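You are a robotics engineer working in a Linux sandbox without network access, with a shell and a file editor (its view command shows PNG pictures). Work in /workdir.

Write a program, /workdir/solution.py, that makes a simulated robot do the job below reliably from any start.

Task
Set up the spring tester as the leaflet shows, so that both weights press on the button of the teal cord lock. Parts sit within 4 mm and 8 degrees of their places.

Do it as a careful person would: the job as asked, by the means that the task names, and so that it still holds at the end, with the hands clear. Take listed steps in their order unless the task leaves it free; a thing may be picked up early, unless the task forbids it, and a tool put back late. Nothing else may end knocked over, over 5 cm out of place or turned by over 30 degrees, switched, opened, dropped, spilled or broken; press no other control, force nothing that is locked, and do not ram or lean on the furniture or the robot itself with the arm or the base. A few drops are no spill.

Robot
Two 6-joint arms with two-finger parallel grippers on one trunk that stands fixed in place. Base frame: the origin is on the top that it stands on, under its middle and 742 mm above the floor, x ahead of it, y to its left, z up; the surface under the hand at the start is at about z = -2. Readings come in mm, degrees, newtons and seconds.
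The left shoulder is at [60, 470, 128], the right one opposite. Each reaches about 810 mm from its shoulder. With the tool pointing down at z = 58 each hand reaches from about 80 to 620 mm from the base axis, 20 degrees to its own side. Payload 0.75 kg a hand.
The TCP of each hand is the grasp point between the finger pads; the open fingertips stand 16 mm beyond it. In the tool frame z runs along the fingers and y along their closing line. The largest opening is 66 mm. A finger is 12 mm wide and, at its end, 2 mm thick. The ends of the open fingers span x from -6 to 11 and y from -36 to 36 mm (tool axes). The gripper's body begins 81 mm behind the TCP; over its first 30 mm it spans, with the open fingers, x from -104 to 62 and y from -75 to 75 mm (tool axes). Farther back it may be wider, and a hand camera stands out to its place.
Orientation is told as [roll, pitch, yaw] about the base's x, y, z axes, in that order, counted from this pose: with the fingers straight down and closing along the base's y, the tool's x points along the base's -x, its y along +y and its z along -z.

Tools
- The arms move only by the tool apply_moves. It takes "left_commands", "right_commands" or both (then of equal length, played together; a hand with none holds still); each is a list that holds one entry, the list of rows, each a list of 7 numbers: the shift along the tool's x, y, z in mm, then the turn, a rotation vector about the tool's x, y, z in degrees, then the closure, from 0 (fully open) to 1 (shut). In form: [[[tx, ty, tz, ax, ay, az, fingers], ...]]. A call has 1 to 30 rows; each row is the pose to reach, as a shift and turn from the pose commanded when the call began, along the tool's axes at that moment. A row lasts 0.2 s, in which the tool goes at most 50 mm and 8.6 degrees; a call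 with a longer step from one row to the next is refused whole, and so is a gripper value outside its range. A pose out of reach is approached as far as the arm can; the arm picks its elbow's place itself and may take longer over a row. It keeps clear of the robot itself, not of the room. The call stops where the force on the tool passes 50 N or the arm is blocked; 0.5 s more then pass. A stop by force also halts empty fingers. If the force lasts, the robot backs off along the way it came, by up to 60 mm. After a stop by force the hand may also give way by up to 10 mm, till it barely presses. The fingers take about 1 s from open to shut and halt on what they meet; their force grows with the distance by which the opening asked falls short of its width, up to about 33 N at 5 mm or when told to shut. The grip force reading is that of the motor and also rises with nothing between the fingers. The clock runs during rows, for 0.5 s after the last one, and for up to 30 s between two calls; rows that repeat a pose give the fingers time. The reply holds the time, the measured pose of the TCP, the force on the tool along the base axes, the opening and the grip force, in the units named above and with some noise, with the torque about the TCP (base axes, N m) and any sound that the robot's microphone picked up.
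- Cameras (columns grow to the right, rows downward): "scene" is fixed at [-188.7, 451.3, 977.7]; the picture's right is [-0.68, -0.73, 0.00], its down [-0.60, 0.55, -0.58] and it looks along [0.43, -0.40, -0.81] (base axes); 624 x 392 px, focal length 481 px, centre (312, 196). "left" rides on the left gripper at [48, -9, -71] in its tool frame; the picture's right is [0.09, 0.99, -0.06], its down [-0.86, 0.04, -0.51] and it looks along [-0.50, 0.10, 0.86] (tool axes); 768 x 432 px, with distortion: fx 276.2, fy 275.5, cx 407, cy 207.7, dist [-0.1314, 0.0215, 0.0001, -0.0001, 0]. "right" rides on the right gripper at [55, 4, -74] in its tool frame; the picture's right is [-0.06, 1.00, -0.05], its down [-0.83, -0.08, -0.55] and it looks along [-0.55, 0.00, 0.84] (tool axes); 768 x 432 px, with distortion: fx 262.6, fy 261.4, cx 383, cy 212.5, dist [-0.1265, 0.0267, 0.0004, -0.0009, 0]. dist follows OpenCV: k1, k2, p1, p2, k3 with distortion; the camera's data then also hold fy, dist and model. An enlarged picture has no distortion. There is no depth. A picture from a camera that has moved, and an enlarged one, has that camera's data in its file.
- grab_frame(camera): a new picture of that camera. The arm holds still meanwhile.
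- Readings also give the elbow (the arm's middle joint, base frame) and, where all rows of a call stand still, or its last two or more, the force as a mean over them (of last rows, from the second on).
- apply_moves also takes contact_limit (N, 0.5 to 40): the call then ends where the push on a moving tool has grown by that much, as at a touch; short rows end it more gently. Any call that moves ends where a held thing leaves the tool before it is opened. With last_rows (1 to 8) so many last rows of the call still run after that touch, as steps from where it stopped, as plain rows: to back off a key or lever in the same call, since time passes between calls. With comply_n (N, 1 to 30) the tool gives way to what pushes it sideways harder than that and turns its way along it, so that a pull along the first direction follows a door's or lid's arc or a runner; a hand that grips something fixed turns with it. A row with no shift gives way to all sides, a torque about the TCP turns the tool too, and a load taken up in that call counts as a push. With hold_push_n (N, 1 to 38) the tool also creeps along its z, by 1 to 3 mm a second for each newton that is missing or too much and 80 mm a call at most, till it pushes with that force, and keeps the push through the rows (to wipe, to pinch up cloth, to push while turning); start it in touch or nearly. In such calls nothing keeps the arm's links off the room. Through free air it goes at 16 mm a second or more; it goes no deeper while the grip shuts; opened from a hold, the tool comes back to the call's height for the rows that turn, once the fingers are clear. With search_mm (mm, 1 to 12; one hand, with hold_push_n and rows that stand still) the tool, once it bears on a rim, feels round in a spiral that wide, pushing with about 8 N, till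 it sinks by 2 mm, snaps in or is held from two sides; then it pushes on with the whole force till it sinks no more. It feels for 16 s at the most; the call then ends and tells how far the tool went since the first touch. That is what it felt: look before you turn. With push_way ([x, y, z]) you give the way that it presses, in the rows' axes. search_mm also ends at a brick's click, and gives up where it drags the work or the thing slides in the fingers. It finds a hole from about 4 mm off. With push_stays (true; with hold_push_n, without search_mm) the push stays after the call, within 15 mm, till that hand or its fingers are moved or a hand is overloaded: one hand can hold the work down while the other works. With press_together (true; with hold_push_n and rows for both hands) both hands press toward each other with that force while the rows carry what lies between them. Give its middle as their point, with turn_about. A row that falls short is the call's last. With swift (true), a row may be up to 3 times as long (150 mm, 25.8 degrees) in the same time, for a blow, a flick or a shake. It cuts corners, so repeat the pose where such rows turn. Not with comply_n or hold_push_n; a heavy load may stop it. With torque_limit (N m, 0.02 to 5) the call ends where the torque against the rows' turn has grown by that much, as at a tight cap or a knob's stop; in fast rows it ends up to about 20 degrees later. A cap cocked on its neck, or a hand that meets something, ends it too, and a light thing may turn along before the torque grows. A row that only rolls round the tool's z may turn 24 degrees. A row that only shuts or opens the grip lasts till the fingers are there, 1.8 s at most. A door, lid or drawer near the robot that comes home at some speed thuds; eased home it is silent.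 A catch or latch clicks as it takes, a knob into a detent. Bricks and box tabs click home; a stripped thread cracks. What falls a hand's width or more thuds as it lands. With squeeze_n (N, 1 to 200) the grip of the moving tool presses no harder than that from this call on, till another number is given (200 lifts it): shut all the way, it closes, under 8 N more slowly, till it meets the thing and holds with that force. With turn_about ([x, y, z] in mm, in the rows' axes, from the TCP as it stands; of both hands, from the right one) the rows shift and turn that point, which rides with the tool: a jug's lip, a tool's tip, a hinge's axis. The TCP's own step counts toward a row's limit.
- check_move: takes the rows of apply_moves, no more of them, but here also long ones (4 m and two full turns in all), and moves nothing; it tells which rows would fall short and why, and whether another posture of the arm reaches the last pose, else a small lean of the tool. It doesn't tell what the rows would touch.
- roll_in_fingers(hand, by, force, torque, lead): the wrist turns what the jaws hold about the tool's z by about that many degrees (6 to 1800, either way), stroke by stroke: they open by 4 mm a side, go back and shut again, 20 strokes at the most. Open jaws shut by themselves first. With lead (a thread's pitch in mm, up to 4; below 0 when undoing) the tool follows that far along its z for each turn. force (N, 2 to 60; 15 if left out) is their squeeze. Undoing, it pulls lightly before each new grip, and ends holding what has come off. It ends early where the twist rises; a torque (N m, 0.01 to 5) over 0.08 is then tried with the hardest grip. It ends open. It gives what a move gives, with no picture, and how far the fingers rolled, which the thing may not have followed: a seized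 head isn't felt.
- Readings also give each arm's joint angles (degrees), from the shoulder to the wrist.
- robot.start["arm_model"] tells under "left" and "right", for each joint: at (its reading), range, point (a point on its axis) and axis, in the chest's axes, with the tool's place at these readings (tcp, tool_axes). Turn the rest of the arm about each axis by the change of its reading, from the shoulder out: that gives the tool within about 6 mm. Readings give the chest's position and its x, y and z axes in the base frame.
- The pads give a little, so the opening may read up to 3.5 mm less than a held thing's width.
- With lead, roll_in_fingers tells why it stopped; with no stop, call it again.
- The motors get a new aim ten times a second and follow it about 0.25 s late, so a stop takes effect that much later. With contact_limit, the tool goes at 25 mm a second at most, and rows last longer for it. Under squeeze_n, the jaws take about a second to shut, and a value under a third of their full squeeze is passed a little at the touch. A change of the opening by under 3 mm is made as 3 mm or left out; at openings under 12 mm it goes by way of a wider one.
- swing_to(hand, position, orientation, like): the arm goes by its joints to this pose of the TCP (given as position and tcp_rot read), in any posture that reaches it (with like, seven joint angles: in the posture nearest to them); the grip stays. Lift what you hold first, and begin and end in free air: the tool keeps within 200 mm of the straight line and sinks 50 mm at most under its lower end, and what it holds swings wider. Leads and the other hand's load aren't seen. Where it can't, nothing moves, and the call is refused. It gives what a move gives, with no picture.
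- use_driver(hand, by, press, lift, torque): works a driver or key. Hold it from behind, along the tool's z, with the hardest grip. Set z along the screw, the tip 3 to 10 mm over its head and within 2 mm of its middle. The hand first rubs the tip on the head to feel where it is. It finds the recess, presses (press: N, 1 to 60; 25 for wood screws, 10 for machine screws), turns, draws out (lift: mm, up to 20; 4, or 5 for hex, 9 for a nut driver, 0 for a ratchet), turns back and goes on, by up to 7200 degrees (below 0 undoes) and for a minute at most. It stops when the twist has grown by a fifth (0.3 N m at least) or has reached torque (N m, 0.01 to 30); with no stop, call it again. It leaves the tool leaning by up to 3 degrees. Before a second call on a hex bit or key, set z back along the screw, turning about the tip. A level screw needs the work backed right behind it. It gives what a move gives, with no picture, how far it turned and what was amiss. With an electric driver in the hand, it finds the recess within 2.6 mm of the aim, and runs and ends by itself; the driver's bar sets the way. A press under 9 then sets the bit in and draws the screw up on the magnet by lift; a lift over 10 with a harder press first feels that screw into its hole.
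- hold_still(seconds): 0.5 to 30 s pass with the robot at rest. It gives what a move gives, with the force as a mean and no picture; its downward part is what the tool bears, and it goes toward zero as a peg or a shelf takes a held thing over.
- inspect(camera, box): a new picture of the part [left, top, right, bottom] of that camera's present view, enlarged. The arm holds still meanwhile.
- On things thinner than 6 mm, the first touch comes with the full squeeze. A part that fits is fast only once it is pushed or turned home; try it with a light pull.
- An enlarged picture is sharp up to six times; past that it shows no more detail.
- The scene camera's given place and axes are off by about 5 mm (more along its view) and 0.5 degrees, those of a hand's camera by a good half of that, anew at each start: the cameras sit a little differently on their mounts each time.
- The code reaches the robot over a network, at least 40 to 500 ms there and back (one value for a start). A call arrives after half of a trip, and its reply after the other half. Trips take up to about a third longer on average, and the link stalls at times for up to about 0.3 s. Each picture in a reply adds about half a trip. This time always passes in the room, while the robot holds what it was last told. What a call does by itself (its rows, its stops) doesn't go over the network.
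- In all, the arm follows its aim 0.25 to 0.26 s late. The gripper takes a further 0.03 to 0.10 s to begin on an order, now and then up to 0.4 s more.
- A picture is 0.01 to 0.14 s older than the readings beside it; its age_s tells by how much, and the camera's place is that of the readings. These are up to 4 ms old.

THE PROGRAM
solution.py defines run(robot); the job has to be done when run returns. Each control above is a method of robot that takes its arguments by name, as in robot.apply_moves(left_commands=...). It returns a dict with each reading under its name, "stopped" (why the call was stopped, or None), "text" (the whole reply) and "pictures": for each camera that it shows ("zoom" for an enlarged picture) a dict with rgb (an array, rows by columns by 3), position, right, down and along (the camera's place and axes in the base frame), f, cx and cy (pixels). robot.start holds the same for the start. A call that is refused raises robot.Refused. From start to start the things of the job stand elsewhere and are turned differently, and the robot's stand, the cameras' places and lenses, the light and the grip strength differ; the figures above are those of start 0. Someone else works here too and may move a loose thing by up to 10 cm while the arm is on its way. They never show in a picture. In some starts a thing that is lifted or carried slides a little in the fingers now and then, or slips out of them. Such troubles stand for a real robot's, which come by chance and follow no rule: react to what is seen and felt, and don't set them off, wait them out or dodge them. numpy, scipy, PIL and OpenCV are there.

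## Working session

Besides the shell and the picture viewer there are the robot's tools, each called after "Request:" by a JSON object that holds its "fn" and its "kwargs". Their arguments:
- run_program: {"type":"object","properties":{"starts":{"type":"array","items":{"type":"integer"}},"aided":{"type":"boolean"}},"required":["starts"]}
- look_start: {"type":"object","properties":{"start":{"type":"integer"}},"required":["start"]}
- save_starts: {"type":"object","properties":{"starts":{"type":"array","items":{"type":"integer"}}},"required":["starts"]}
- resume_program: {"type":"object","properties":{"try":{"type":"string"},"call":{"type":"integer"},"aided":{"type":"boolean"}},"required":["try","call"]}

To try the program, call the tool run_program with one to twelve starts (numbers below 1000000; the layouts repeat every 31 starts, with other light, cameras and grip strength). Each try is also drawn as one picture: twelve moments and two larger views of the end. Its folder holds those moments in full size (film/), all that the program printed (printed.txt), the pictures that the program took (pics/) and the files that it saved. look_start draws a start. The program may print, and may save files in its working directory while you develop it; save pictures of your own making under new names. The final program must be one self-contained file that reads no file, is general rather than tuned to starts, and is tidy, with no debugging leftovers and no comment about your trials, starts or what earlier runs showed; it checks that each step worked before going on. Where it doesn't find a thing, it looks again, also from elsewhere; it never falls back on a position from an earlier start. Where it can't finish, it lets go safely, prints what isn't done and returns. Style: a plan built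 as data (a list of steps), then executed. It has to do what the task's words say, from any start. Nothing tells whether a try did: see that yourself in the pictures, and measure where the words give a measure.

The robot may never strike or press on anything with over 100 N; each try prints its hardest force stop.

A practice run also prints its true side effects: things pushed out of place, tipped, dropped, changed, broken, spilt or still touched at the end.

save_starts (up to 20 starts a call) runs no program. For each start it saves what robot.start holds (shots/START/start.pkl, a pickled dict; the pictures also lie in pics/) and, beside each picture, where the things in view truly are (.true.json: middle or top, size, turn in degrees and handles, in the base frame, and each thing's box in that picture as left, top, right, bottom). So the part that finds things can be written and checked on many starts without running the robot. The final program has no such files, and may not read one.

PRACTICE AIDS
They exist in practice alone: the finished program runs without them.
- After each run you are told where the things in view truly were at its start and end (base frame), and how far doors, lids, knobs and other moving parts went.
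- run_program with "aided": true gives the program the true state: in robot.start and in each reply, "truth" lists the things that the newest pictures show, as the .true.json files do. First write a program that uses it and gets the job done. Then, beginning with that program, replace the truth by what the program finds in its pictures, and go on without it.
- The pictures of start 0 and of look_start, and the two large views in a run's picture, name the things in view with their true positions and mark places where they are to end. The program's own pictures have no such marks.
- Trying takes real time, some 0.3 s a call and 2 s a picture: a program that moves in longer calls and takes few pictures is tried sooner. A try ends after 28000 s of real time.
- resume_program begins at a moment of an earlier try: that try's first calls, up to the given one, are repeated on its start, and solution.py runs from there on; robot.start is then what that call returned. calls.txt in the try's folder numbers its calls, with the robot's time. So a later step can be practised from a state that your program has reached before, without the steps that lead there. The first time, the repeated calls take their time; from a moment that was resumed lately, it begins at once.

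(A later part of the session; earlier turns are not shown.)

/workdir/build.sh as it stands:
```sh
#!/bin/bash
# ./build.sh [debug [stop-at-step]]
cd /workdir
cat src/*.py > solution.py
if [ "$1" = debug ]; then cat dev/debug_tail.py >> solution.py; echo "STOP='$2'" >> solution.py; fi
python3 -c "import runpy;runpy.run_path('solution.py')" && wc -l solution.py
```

Request:
{"fn": "run_program", "kwargs": {"starts": [2104,40001,40002,40003,40004,40005,40006,40007,40008,40009,40010,40011]}}

```text
start 2104: the program ran to its end; ended at 1109 s after 521 calls; force stops 0; side effects: none; picture: runs/062_start2104/film.png
truly, at the start (base frame, mm): tester base middle [328.0, 33.0, 6.0], turned -39.0 degrees; brass nest middle [283.0, 192.0, 5.0], turned -54.0 degrees; cord lock middle [331.0, 144.0, 2.0], turned 169.0 degrees; tester post middle [170.0, 351.0, 39.0], turned -57.0 degrees; tester post middle [219.0, 343.0, 39.0], turned -90.0 degrees; guide bridge middle [230.0, -206.0, 4.0], turned 68.0 degrees; push rod middle [386.0, 203.0, 42.0], turned 74.0 degrees; ring weight middle [25.0, -102.0, 6.0], turned -69.0 degrees; ring weight middle [357.0, -108.0, 6.0], turned 106.0 degrees; teal lock button middle [343.0, 142.0, 2.0], slid to -0.0 (shut 0.0, open 4.0); leaflet middle [569.0, 95.0, 129.0], turned -96.0 degrees; tester rack middle [188.0, 306.0, 8.0], turned -98.0 degrees; large lock barrel middle [184.0, -315.0, 22.0], turned -42.0 degrees; large lock barrel middle [199.0, -350.0, 22.0], turned -102.0 degrees; barrel rack middle [199.0, -350.0, 6.0], turned -67.0 degrees
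truly, at the end (base frame, mm): tester base middle [328.0, 33.0, 6.0], turned -39.0 degrees; brass nest middle [328.0, 34.0, 17.0], turned -50.0 degrees; cord lock middle [328.0, 34.0, 24.0], turned -56.0 degrees; tester post middle [361.0, 7.0, 35.0], turned -26.0 degrees; tester post middle [295.0, 59.0, 35.0], turned -115.0 degrees; guide bridge middle [328.0, 33.0, 62.0], turned 141.0 degrees; push rod middle [329.0, 32.0, 83.0], turned 50.0 degrees; ring weight middle [329.0, 33.0, 106.0], turned -130.0 degrees; ring weight middle [329.0, 32.0, 88.0], turned -26.0 degrees; leaflet middle [434.0, -558.0, 129.0], turned -85.0 degrees; large lock barrel middle [213.0, -385.0, 22.0], turned -57.0 degrees; large lock barrel middle [199.0, -350.0, 22.0], turned -102.0 degrees; barrel rack middle [199.0, -350.0, 6.0], turned -67.0 degrees; large lock barrel middle [184.0, -315.0, 22.0], turned -42.0 degrees; tester rack middle [187.0, 308.0, 8.0], turned -97.0 degrees
truly, parts that move: teal lock button slides from 0 (shut) to 4 (open) mm: -0 at the start, -0 to 1.2 on the way, 1.2 at the end
The spring tester is set up.

start 40001: the program ran to its end; ended at 1124 s after 569 calls; force stops 0; side effects: none; picture: runs/062_start40001/film.png
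truly, at the start (base frame, mm): tester base middle [261.0, -78.0, 7.0], turned 70.0 degrees; brass nest middle [124.0, -80.0, 6.0], turned -99.0 degrees; cord lock middle [319.0, -101.0, 4.0], turned -170.0 degrees; tester post middle [321.0, 200.0, 40.0], turned -147.0 degrees; tester post middle [370.0, 192.0, 40.0], turned 98.0 degrees; guide bridge middle [279.0, -243.0, 5.0], turned -159.0 degrees; push rod middle [212.0, 175.0, 44.0], turned -166.0 degrees; ring weight middle [62.0, -263.0, 8.0], turned -146.0 degrees; ring weight middle [168.0, -219.0, 8.0], turned 101.0 degrees; tester rack middle [338.0, 155.0, 9.0], turned -100.0 degrees; teal lock button middle [330.0, -99.0, 4.0], slid to -0.0 (shut 0.0, open 4.0); leaflet middle [560.0, -102.0, 131.0], turned -98.0 degrees; large lock barrel middle [259.0, -438.0, 24.0], turned -73.0 degrees; large lock barrel middle [254.0, -476.0, 24.0], turned -133.0 degrees; barrel rack middle [254.0, -476.0, 7.0], turned -98.0 degrees; large lock barrel middle [249.0, -513.0, 24.0], turned -88.0 degrees
truly, at the end (base frame, mm): tester base middle [261.0, -78.0, 7.0], turned 70.0 degrees; brass nest middle [261.0, -78.0, 18.0], turned -93.0 degrees; cord lock middle [261.0, -78.0, 26.0], turned 41.0 degrees; tester post middle [275.0, -38.0, 36.0], turned -147.0 degrees; tester post middle [247.0, -118.0, 36.0], turned 65.0 degrees; guide bridge middle [262.0, -78.0, 63.0], turned -110.0 degrees; push rod middle [262.0, -79.0, 85.0], turned -167.0 degrees; ring weight middle [263.0, -79.0, 108.0], turned -169.0 degrees; ring weight middle [262.0, -79.0, 89.0], turned 109.0 degrees; large lock barrel middle [259.0, -438.0, 24.0], turned -73.0 degrees; large lock barrel middle [254.0, -476.0, 24.0], turned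 -133.0 degrees; large lock barrel middle [249.0, -513.0, 24.0], turned -88.0 degrees; barrel rack middle [254.0, -476.0, 7.0], turned -98.0 degrees; leaflet middle [473.0, -726.0, 131.0], turned -113.0 degrees; tester rack middle [338.0, 154.0, 9.0], turned -100.0 degrees
truly, parts that move: teal lock button slides from 0 (shut) to 4 (open) mm: -0 at the start, -0 to 1.3 on the way, 1.3 at the end
second post into the base: the left arm stopped: stopped in row 8 (left hand): the held thing left the tool; the commanded pose is now the measured one
The spring tester is set up.

start 40002: the program ran to its end; ended at 1059 s after 523 calls; force stops 0; side effects: none; picture: runs/062_start40002/film.png
truly, at the start (base frame, mm): tester base middle [258.0, 35.0, 1.0], turned 80.0 degrees; brass nest middle [66.0, -221.0, 0.0], turned 26.0 degrees; cord lock middle [262.0, -120.0, -3.0], turned 176.0 degrees; tester post middle [290.0, 274.0, 34.0], turned 64.0 degrees; tester post middle [338.0, 259.0, 34.0], turned 105.0 degrees; guide bridge middle [298.0, -134.0, -1.0], turned 55.0 degrees; push rod middle [61.0, 207.0, 37.0], turned 70.0 degrees; ring weight middle [81.0, 130.0, 1.0], turned -50.0 degrees; ring weight middle [358.0, 34.0, 1.0], turned -14.0 degrees; teal lock button middle [273.0, -121.0, -3.0], slid to -0.0 (shut 0.0, open 4.0); leaflet middle [539.0, 18.0, 124.0], turned -83.0 degrees; tester rack middle [302.0, 226.0, 3.0], turned -107.0 degrees; large lock barrel middle [297.0, -348.0, 17.0], turned -49.0 degrees; large lock barrel middle [307.0, -385.0, 17.0], turned -109.0 degrees; barrel rack middle [307.0, -385.0, 1.0], turned -74.0 degrees; large lock barrel middle [317.0, -421.0, 17.0], turned -64.0 degrees
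truly, at the end (base frame, mm): tester base middle [258.0, 35.0, 1.0], turned 80.0 degrees; brass nest middle [258.0, 35.0, 12.0], turned 1.0 degrees; cord lock middle [258.0, 35.0, 19.0], turned 35.0 degrees; tester post middle [265.0, 76.0, 30.0], turned 41.0 degrees; tester post middle [250.0, -6.0, 30.0], turned 72.0 degrees; guide bridge middle [258.0, 35.0, 57.0], turned 80.0 degrees; push rod middle [258.0, 36.0, 78.0], turned 91.0 degrees; ring weight middle [257.0, 37.0, 101.0], turned -32.0 degrees; ring weight middle [257.0, 37.0, 83.0], turned -24.0 degrees; large lock barrel middle [317.0, -421.0, 17.0], turned -64.0 degrees; large lock barrel middle [307.0, -385.0, 17.0], turned -109.0 degrees; large lock barrel middle [297.0, -348.0, 17.0], turned -49.0 degrees; barrel rack middle [307.0, -385.0, 1.0], turned -74.0 degrees; leaflet middle [563.0, -546.0, 124.0], turned -122.0 degrees; tester rack middle [302.0, 226.0, 3.0], turned -108.0 degrees
truly, parts that move: teal lock button slides from 0 (shut) to 4 (open) mm: -0 at the start, -0 to 1.3 on the way, 1.3 at the end
The spring tester is set up.

start 40003: the program ran to its end; ended at 1234 s after 562 calls; force stops 0; side effects: none; picture: runs/062_start40003/film.png
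truly, at the start (base frame, mm): tester base middle [288.0, 24.0, 5.0], turned -160.0 degrees; brass nest middle [99.0, -74.0, 4.0], turned -86.0 degrees; cord lock middle [114.0, 66.0, 1.0], turned 24.0 degrees; tester post middle [233.0, 191.0, 38.0], turned 89.0 degrees; tester post middle [280.0, 208.0, 38.0], turned 178.0 degrees; guide bridge middle [233.0, -125.0, 3.0], turned -162.0 degrees; push rod middle [221.0, 296.0, 41.0], turned -147.0 degrees; ring weight middle [77.0, -259.0, 5.0], turned 179.0 degrees; ring weight middle [336.0, -215.0, 5.0], turned 92.0 degrees; leaflet middle [502.0, 91.0, 128.0], turned -78.0 degrees; tester rack middle [272.0, 160.0, 7.0], turned -70.0 degrees; large lock barrel middle [246.0, -404.0, 21.0], turned -20.0 degrees; large lock barrel middle [273.0, -430.0, 21.0], turned -80.0 degrees; barrel rack middle [273.0, -430.0, 5.0], turned -45.0 degrees; large lock barrel middle [299.0, -457.0, 21.0], turned -35.0 degrees
truly, at the end (base frame, mm): tester base middle [288.0, 24.0, 5.0], turned -160.0 degrees; brass nest middle [288.0, 24.0, 16.0], turned -62.0 degrees; cord lock middle [288.0, 24.0, 23.0], turned -9.0 degrees; tester post middle [248.0, 10.0, 34.0], turned 91.0 degrees; tester post middle [327.0, 39.0, 34.0], turned 164.0 degrees; guide bridge middle [287.0, 24.0, 61.0], turned -160.0 degrees; push rod middle [287.0, 24.0, 82.0], turned -86.0 degrees; ring weight middle [285.0, 24.0, 105.0], turned 150.0 degrees; ring weight middle [286.0, 24.0, 87.0], turned 111.0 degrees; large lock barrel middle [299.0, -457.0, 21.0], turned -35.0 degrees; large lock barrel middle [273.0, -430.0, 21.0], turned -80.0 degrees; large lock barrel middle [246.0, -404.0, 21.0], turned -20.0 degrees; barrel rack middle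 [273.0, -430.0, 5.0], turned -45.0 degrees; leaflet middle [531.0, -606.0, 128.0], turned -109.0 degrees; tester rack middle [271.0, 160.0, 7.0], turned -70.0 degrees
truly, parts that move: teal lock button slides from 0 (shut) to 4 (open) mm: -0 at the start, -0 to 1.2 on the way, 1.2 at the end
The spring tester is set up.

start 40004: the program ran to its end; ended at 895 s after 476 calls; force stops 0; side effects: none; picture: runs/062_start40004/film.png
truly, at the start (base frame, mm): tester base middle [142.0, 212.0, -1.0], turned 163.0 degrees; brass nest middle [58.0, 273.0, -2.0], turned 68.0 degrees; cord lock middle [154.0, 67.0, -5.0], turned 168.0 degrees; tester post middle [288.0, 412.0, 32.0], turned 129.0 degrees; tester post middle [337.0, 408.0, 32.0], turned 7.0 degrees; guide bridge middle [223.0, -118.0, -3.0], turned 154.0 degrees; push rod middle [281.0, 131.0, 36.0], turned 142.0 degrees; ring weight middle [312.0, 258.0, -1.0], turned 161.0 degrees; ring weight middle [281.0, 4.0, -1.0], turned 163.0 degrees; leaflet middle [375.0, -515.0, 123.0], turned -73.0 degrees; tester rack middle [309.0, 368.0, 1.0], turned -94.0 degrees; large lock barrel middle [119.0, -312.0, 16.0], turned -152.0 degrees; large lock barrel middle [136.0, -278.0, 16.0], turned -92.0 degrees; barrel rack middle [119.0, -312.0, -1.0], turned -117.0 degrees; leaflet middle [538.0, 110.0, 123.0], turned -95.0 degrees
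truly, at the end (base frame, mm): tester base middle [142.0, 212.0, -1.0], turned 163.0 degrees; brass nest middle [143.0, 211.0, 10.0], turned 92.0 degrees; cord lock middle [143.0, 211.0, 18.0], turned -2.0 degrees; tester post middle [102.0, 224.0, 28.0], turned 57.0 degrees; tester post middle [183.0, 200.0, 28.0], turned -42.0 degrees; guide bridge middle [143.0, 212.0, 55.0], turned -17.0 degrees; push rod middle [142.0, 213.0, 76.0], turned 51.0 degrees; ring weight middle [142.0, 214.0, 81.0], turned 129.0 degrees; ring weight middle [142.0, 214.0, 99.0], turned 175.0 degrees; leaflet middle [375.0, -515.0, 123.0], turned -73.0 degrees; tester rack middle [309.0, 368.0, 1.0], turned -94.0 degrees; large lock barrel middle [119.0, -312.0, 16.0], turned -152.0 degrees; large lock barrel middle [136.0, -278.0, 16.0], turned -92.0 degrees; barrel rack middle [119.0, -312.0, -1.0], turned -117.0 degrees; teal lock button middle [143.0, 211.0, 28.0], slid to 1.2 (shut 0.0, open 4.0)
truly, parts that move: teal lock button slides from 0 (shut) to 4 (open) mm: -0 at the start, -0 to 1.2 on the way, 1.2 at the end
The spring tester is set up.

start 40005: the program ran to its end; ended at 1210 s after 562 calls; force stops 0; side effects: none; picture: runs/062_start40005/film.png
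truly, at the start (base frame, mm): tester base middle [248.0, -41.0, 4.0], turned -13.0 degrees; brass nest middle [404.0, -42.0, 3.0], turned -7.0 degrees; cord lock middle [195.0, 252.0, 0.0], turned -51.0 degrees; tester post middle [301.0, 150.0, 37.0], turned -56.0 degrees; tester post middle [350.0, 138.0, 37.0], turned 105.0 degrees; guide bridge middle [191.0, -181.0, 2.0], turned -20.0 degrees; push rod middle [406.0, 66.0, 40.0], turned -11.0 degrees; ring weight middle [319.0, -227.0, 4.0], turned -95.0 degrees; ring weight middle [360.0, -154.0, 4.0], turned -53.0 degrees; tester rack middle [315.0, 103.0, 6.0], turned -104.0 degrees; leaflet middle [609.0, 54.0, 127.0], turned -91.0 degrees; large lock barrel middle [243.0, -395.0, 20.0], turned -94.0 degrees; large lock barrel middle [224.0, -428.0, 20.0], turned -154.0 degrees; barrel rack middle [224.0, -428.0, 4.0], turned -119.0 degrees; large lock barrel middle [206.0, -461.0, 20.0], turned -109.0 degrees
truly, at the end (base frame, mm): tester base middle [248.0, -41.0, 4.0], turned -13.0 degrees; brass nest middle [248.0, -40.0, 15.0], turned 15.0 degrees; cord lock middle [248.0, -40.0, 22.0], turned -12.0 degrees; tester post middle [289.0, -50.0, 33.0], turned -65.0 degrees; tester post middle [208.0, -31.0, 33.0], turned 75.0 degrees; guide bridge middle [249.0, -41.0, 60.0], turned -13.0 degrees; push rod middle [249.0, -42.0, 81.0], turned -27.0 degrees; ring weight middle [249.0, -41.0, 104.0], turned -74.0 degrees; ring weight middle [249.0, -42.0, 85.0], turned -35.0 degrees; large lock barrel middle [243.0, -395.0, 20.0], turned -94.0 degrees; large lock barrel middle [224.0, -428.0, 20.0], turned -154.0 degrees; large lock barrel middle [206.0, -461.0, 20.0], turned -109.0 degrees; barrel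 rack middle [224.0, -428.0, 4.0], turned -119.0 degrees; leaflet middle [525.0, -680.0, 127.0], turned -93.0 degrees
truly, parts that move: teal lock button slides from 0 (shut) to 4 (open) mm: -0 at the start, -0 to 1.3 on the way, 1.3 at the end
The spring tester is set up.

start 40006: the program ran to its end; ended at 1084 s after 543 calls; force stops 0; side effects: none; picture: runs/062_start40006/film.png
truly, at the start (base frame, mm): tester base middle [183.0, 64.0, 2.0], turned -108.0 degrees; brass nest middle [288.0, 95.0, 1.0], turned 124.0 degrees; cord lock middle [215.0, -42.0, -1.0], turned -118.0 degrees; tester post middle [45.0, 274.0, 35.0], turned 90.0 degrees; tester post middle [91.0, 295.0, 35.0], turned -20.0 degrees; guide bridge middle [288.0, -121.0, 0.0], turned -66.0 degrees; push rod middle [297.0, 331.0, 39.0], turned 161.0 degrees; ring weight middle [320.0, 59.0, 2.0], turned -152.0 degrees; ring weight middle [174.0, -286.0, 2.0], turned -59.0 degrees; teal lock button middle [220.0, -32.0, -1.0], slid to -0.0 (shut 0.0, open 4.0); leaflet middle [496.0, 14.0, 126.0], turned -83.0 degrees; tester rack middle [86.0, 246.0, 4.0], turned -65.0 degrees; large lock barrel middle [286.0, -406.0, 19.0], turned -35.0 degrees
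truly, at the end (base frame, mm): tester base middle [183.0, 64.0, 2.0], turned -108.0 degrees; brass nest middle [183.0, 65.0, 13.0], turned 121.0 degrees; cord lock middle [183.0, 65.0, 21.0], turned 46.0 degrees; tester post middle [197.0, 104.0, 31.0], turned 109.0 degrees; tester post middle [170.0, 24.0, 31.0], turned 102.0 degrees; guide bridge middle [183.0, 65.0, 58.0], turned -108.0 degrees; push rod middle [182.0, 65.0, 80.0], turned 111.0 degrees; ring weight middle [182.0, 66.0, 84.0], turned 154.0 degrees; ring weight middle [182.0, 66.0, 102.0], turned -109.0 degrees; large lock barrel middle [305.0, -439.0, 19.0], turned -95.0 degrees; large lock barrel middle [286.0, -406.0, 19.0], turned -35.0 degrees; large lock barrel middle [325.0, -472.0, 19.0], turned -50.0 degrees; barrel rack middle [305.0, -439.0, 2.0], turned -60.0 degrees; leaflet middle [553.0, -503.0, 126.0], turned -88.0 degrees; tester rack middle [86.0, 246.0, 4.0], turned -65.0 degrees
truly, parts that move: teal lock button slides from 0 (shut) to 4 (open) mm: -0 at the start, -0 to 1.3 on the way, 1.3 at the end
The spring tester is set up.

start 40007: the program ran to its end; ended at 1221 s after 522 calls; force stops 0; side effects: none; picture: runs/062_start40007/film.png
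truly, at the start (base frame, mm): tester base middle [198.0, -39.0, 3.0], turned 130.0 degrees; brass nest middle [303.0, 31.0, 2.0], turned -12.0 degrees; cord lock middle [415.0, 22.0, -1.0], turned -109.0 degrees; tester post middle [251.0, 181.0, 36.0], turned -6.0 degrees; tester post middle [300.0, 170.0, 36.0], turned -61.0 degrees; guide bridge middle [236.0, -430.0, 1.0], turned 10.0 degrees; push rod middle [229.0, 251.0, 40.0], turned -96.0 degrees; ring weight middle [298.0, -265.0, 3.0], turned -107.0 degrees; ring weight middle [251.0, -196.0, 3.0], turned 63.0 degrees; tester rack middle [267.0, 134.0, 5.0], turned -102.0 degrees; leaflet middle [558.0, -166.0, 127.0], turned -97.0 degrees; teal lock button middle [419.0, 32.0, -1.0], slid to -0.0 (shut 0.0, open 4.0)
truly, at the end (base frame, mm): tester base middle [198.0, -39.0, 3.0], turned 130.0 degrees; brass nest middle [198.0, -38.0, 14.0], turned -3.0 degrees; cord lock middle [198.0, -38.0, 22.0], turned 40.0 degrees; tester post middle [171.0, -6.0, 32.0], turned -30.0 degrees; tester post middle [225.0, -70.0, 32.0], turned -84.0 degrees; guide bridge middle [198.0, -38.0, 59.0], turned 130.0 degrees; push rod middle [198.0, -38.0, 80.0], turned -124.0 degrees; ring weight middle [198.0, -38.0, 85.0], turned -82.0 degrees; ring weight middle [198.0, -37.0, 103.0], turned 86.0 degrees; large lock barrel middle [191.0, -520.0, 20.0], turned -108.0 degrees; large lock barrel middle [165.0, -548.0, 20.0], turned -168.0 degrees; barrel rack middle [165.0, -548.0, 3.0], turned -133.0 degrees; leaflet middle [394.0, -727.0, 127.0], turned -79.0 degrees; leaflet middle [558.0, -166.0, 127.0], turned -97.0 degrees; tester rack middle [267.0, 135.0, 5.0], turned -102.0 degrees
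truly, parts that move: teal lock button slides from 0 (shut) to 4 (open) mm: -0 at the start, -0 to 1.4 on the way, 1.4 at the end
The spring tester is set up.

start 40008: the program ran to its end; ended at 1083 s after 524 calls; force stops 0; side effects: none; picture: runs/062_start40008/film.png
truly, at the start (base frame, mm): tester base middle [293.0, 40.0, 8.0], turned 49.0 degrees; brass nest middle [166.0, 59.0, 7.0], turned -74.0 degrees; cord lock middle [250.0, 188.0, 4.0], turned 30.0 degrees; tester post middle [331.0, 298.0, 41.0], turned -170.0 degrees; tester post middle [380.0, 307.0, 41.0], turned 126.0 degrees; guide bridge middle [378.0, -165.0, 6.0], turned 42.0 degrees; push rod middle [346.0, 402.0, 44.0], turned -46.0 degrees; ring weight middle [238.0, -151.0, 8.0], turned -28.0 degrees; ring weight middle [173.0, -226.0, 8.0], turned 101.0 degrees; leaflet middle [478.0, -592.0, 131.0], turned -81.0 degrees; large lock barrel middle [195.0, -367.0, 24.0], turned -110.0 degrees; large lock barrel middle [214.0, -334.0, 24.0], turned -155.0 degrees; large lock barrel middle [232.0, -301.0, 24.0], turned -95.0 degrees; barrel rack middle [214.0, -334.0, 8.0], turned -120.0 degrees; tester rack middle [363.0, 261.0, 10.0], turned -80.0 degrees; teal lock button middle [240.0, 183.0, 4.0], slid to -0.0 (shut 0.0, open 4.0)
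truly, at the end (base frame, mm): tester base middle [293.0, 39.0, 8.0], turned 49.0 degrees; brass nest middle [293.0, 39.0, 19.0], turned -54.0 degrees; cord lock middle [293.0, 39.0, 26.0], turned -159.0 degrees; tester post middle [321.0, 71.0, 37.0], turned 171.0 degrees; tester post middle [266.0, 7.0, 37.0], turned 90.0 degrees; guide bridge middle [293.0, 38.0, 64.0], turned 49.0 degrees; push rod middle [294.0, 38.0, 85.0], turned -93.0 degrees; ring weight middle [293.0, 37.0, 90.0], turned -24.0 degrees; ring weight middle [294.0, 37.0, 108.0], turned 106.0 degrees; large lock barrel middle [195.0, -367.0, 24.0], turned -110.0 degrees; large lock barrel middle [214.0, -334.0, 24.0], turned -155.0 degrees; leaflet middle [478.0, -592.0, 131.0], turned -81.0 degrees; large lock barrel middle [232.0, -301.0, 24.0], turned -95.0 degrees; barrel rack middle [214.0, -334.0, 8.0], turned -120.0 degrees; tester rack middle [362.0, 261.0, 10.0], turned -79.0 degrees
truly, parts that move: teal lock button slides from 0 (shut) to 4 (open) mm: -0 at the start, -0 to 1.2 on the way, 1.2 at the end
The spring tester is set up.

start 40009: the program ran to its end; ended at 1052 s after 510 calls; force stops 0; side effects: none; picture: runs/062_start40009/film.png
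truly, at the start (base frame, mm): tester base middle [281.0, -10.0, 0.0], turned -117.0 degrees; brass nest middle [263.0, -108.0, -1.0], turned 171.0 degrees; cord lock middle [377.0, 76.0, -3.0], turned 130.0 degrees; tester post middle [245.0, 252.0, 33.0], turned 78.0 degrees; tester post middle [284.0, 283.0, 33.0], turned 103.0 degrees; guide bridge middle [388.0, -147.0, -2.0], turned 159.0 degrees; push rod middle [165.0, -16.0, 37.0], turned -37.0 degrees; ring weight middle [310.0, -263.0, 0.0], turned 17.0 degrees; ring weight middle [401.0, -35.0, 0.0], turned -98.0 degrees; tester rack middle [291.0, 235.0, 2.0], turned -51.0 degrees; teal lock button middle [385.0, 67.0, -3.0], slid to -0.0 (shut 0.0, open 4.0); leaflet middle [586.0, -62.0, 124.0], turned -82.0 degrees; large lock barrel middle [335.0, -444.0, 17.0], turned -90.0 degrees
truly, at the end (base frame, mm): tester base middle [281.0, -10.0, 0.0], turned -117.0 degrees; brass nest middle [280.0, -10.0, 11.0], turned -180.0 degrees; cord lock middle [280.0, -10.0, 19.0], turned 139.0 degrees; tester post middle [262.0, -47.0, 29.0], turned 53.0 degrees; tester post middle [300.0, 28.0, 29.0], turned 82.0 degrees; guide bridge middle [281.0, -10.0, 56.0], turned -117.0 degrees; push rod middle [281.0, -11.0, 78.0], turned -46.0 degrees; ring weight middle [281.0, -12.0, 101.0], turned 35.0 degrees; ring weight middle [281.0, -12.0, 82.0], turned -80.0 degrees; large lock barrel middle [335.0, -444.0, 17.0], turned -90.0 degrees; large lock barrel middle [319.0, -478.0, 17.0], turned -150.0 degrees; large lock barrel middle [303.0, -513.0, 17.0], turned -105.0 degrees; barrel rack middle [319.0, -478.0, 0.0], turned -115.0 degrees; tester rack middle [289.0, 236.0, 2.0], turned -50.0 degrees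; leaflet middle [585.0, -589.0, 124.0], turned -65.0 degrees
truly, parts that move: teal lock button slides from 0 (shut) to 4 (open) mm: -0 at the start, -0 to 1.2 on the way, 1.2 at the end
The spring tester is set up.

start 40010: the program ran to its end; ended at 1165 s after 525 calls; force stops 0; side effects: none; picture: runs/062_start40010/film.png
truly, at the start (base frame, mm): tester base middle [310.0, 103.0, -1.0], turned -109.0 degrees; brass nest middle [149.0, 172.0, -2.0], turned 118.0 degrees; cord lock middle [417.0, -24.0, -4.0], turned -132.0 degrees; tester post middle [303.0, 355.0, 32.0], turned 173.0 degrees; tester post middle [353.0, 359.0, 32.0], turned 116.0 degrees; guide bridge middle [470.0, 221.0, -3.0], turned -78.0 degrees; push rod middle [359.0, 4.0, 36.0], turned 180.0 degrees; ring weight middle [119.0, 69.0, -1.0], turned -34.0 degrees; ring weight middle [306.0, -54.0, -1.0], turned -1.0 degrees; teal lock button middle [424.0, -15.0, -4.0], slid to -0.0 (shut 0.0, open 4.0); tester rack middle [331.0, 315.0, 1.0], turned -85.0 degrees; leaflet middle [606.0, -32.0, 123.0], turned -91.0 degrees; large lock barrel middle [183.0, -365.0, 16.0], turned -65.0 degrees; large lock barrel middle [216.0, -383.0, 16.0], turned -20.0 degrees; barrel rack middle [183.0, -365.0, -1.0], turned -30.0 degrees
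truly, at the end (base frame, mm): tester base middle [310.0, 103.0, -1.0], turned -109.0 degrees; brass nest middle [310.0, 103.0, 10.0], turned 147.0 degrees; cord lock middle [310.0, 103.0, 18.0], turned -47.0 degrees; tester post middle [297.0, 63.0, 28.0], turned 134.0 degrees; tester post middle [324.0, 142.0, 28.0], turned 93.0 degrees; guide bridge middle [310.0, 103.0, 55.0], turned -109.0 degrees; push rod middle [309.0, 104.0, 77.0], turned -168.0 degrees; ring weight middle [309.0, 104.0, 81.0], turned -2.0 degrees; ring weight middle [309.0, 105.0, 99.0], turned 10.0 degrees; large lock barrel middle [216.0, -383.0, 16.0], turned -20.0 degrees; tester rack middle [331.0, 314.0, 1.0], turned -85.0 degrees; barrel rack middle [183.0, -365.0, -1.0], turned -30.0 degrees; leaflet middle [540.0, -610.0, 123.0], turned -86.0 degrees; teal lock button middle [310.0, 103.0, 28.0], slid to 1.3 (shut 0.0, open 4.0)
truly, parts that move: teal lock button slides from 0 (shut) to 4 (open) mm: -0 at the start, -0 to 1.3 on the way, 1.3 at the end
The spring tester is set up.

start 40011: the program ran to its end; ended at 1119 s after 532 calls; force stops 0; side effects: none; picture: runs/062_start40011/film.png
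truly, at the start (base frame, mm): tester base middle [369.0, 209.0, 2.0], turned -100.0 degrees; brass nest middle [203.0, 122.0, 1.0], turned 169.0 degrees; cord lock middle [214.0, 60.0, -1.0], turned 76.0 degrees; tester post middle [329.0, 414.0, 35.0], turned 38.0 degrees; tester post middle [370.0, 443.0, 35.0], turned -156.0 degrees; guide bridge middle [143.0, -3.0, 0.0], turned 172.0 degrees; push rod middle [335.0, 68.0, 39.0], turned -57.0 degrees; ring weight middle [266.0, 156.0, 2.0], turned 43.0 degrees; ring weight middle [282.0, -20.0, 2.0], turned 66.0 degrees; teal lock button middle [212.0, 49.0, -1.0], slid to -0.0 (shut 0.0, open 4.0); tester rack middle [374.0, 395.0, 4.0], turned -54.0 degrees; large lock barrel middle [149.0, -240.0, 19.0], turned -78.0 degrees; leaflet middle [575.0, 91.0, 126.0], turned -99.0 degrees; large lock barrel middle [141.0, -278.0, 19.0], turned -138.0 degrees; barrel rack middle [141.0, -278.0, 2.0], turned -103.0 degrees
truly, at the end (base frame, mm): tester base middle [370.0, 208.0, 2.0], turned -100.0 degrees; brass nest middle [369.0, 209.0, 13.0], turned -147.0 degrees; cord lock middle [369.0, 209.0, 21.0], turned 80.0 degrees; tester post middle [377.0, 250.0, 31.0], turned 23.0 degrees; tester post middle [362.0, 167.0, 31.0], turned -157.0 degrees; guide bridge middle [369.0, 209.0, 58.0], turned 80.0 degrees; push rod middle [369.0, 210.0, 80.0], turned -37.0 degrees; ring weight middle [369.0, 210.0, 102.0], turned 49.0 degrees; ring weight middle [369.0, 210.0, 84.0], turned 102.0 degrees; leaflet middle [454.0, -506.0, 126.0], turned -117.0 degrees; tester rack middle [374.0, 395.0, 4.0], turned -54.0 degrees; teal lock button middle [369.0, 209.0, 31.0], slid to 1.2 (shut 0.0, open 4.0); large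 lock barrel middle [141.0, -278.0, 19.0], turned -138.0 degrees; large lock barrel middle [149.0, -240.0, 19.0], turned -78.0 degrees; barrel rack middle [141.0, -278.0, 2.0], turned -103.0 degrees; button rack middle [159.0, -624.0, 2.0], turned -102.0 degrees
truly, parts that move: teal lock button slides from 0 (shut) to 4 (open) mm: -0 at the start, -0 to 1.2 on the way, 1.2 at the end
nest into the base's pocket: the left arm stopped: stopped in row 6 (left hand): the held thing left the tool; the commanded pose is now the measured one
The spring tester is set up.
```

```bash
cd /workdir; ./build.sh; for d in runs/062_*; do echo "$d cal $(sed -n '/STEP measure/,/CAL base/p' $d/debug.txt | grep -c ' go ') survey $(sed -n '/STEP find/,/LEAFLETS/p' $d/debug.txt | grep -c ' go ')"; grep "TROUBLE\|ound" $d/debug.txt | cut -c1-110; done; grep CAL runs/062_start2104/debug.txt
```

```text
1511 solution.py
runs/062_start2104 cal 18 survey 10
runs/062_start40001 cal 18 survey 14
  TROUBLE 333 the left arm stopped: stopped in row 8 (left hand): the held thing left the tool; the commanded 
runs/062_start40002 cal 18 survey 12
runs/062_start40003 cal 18 survey 9
runs/062_start40004 cal 19 survey 11
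runs/062_start40005 cal 18 survey 13
runs/062_start40006 cal 18 survey 12
runs/062_start40007 cal 18 survey 13
runs/062_start40008 cal 18 survey 13
runs/062_start40009 cal 18 survey 15
runs/062_start40010 cal 18 survey 15
runs/062_start40011 cal 18 survey 13
  TROUBLE 161 the left arm stopped: stopped in row 6 (left hand): the held thing left the tool; the commanded 
  CAL left [ 0.47  0.04  0.31  1.64 -0.61 -3.12] [-1.23  1.49  0.27  0.05 -0.18 -0.16]
  CAL right [-1.65 -0.43 -0.4   5.51 -1.37  0.33] [ 1.07  0.84 -0.1   0.06 -0.05 -0.03]
  CAL base [335.42  38.86  -4.54   0.08  -0.32 -38.9 ]
```

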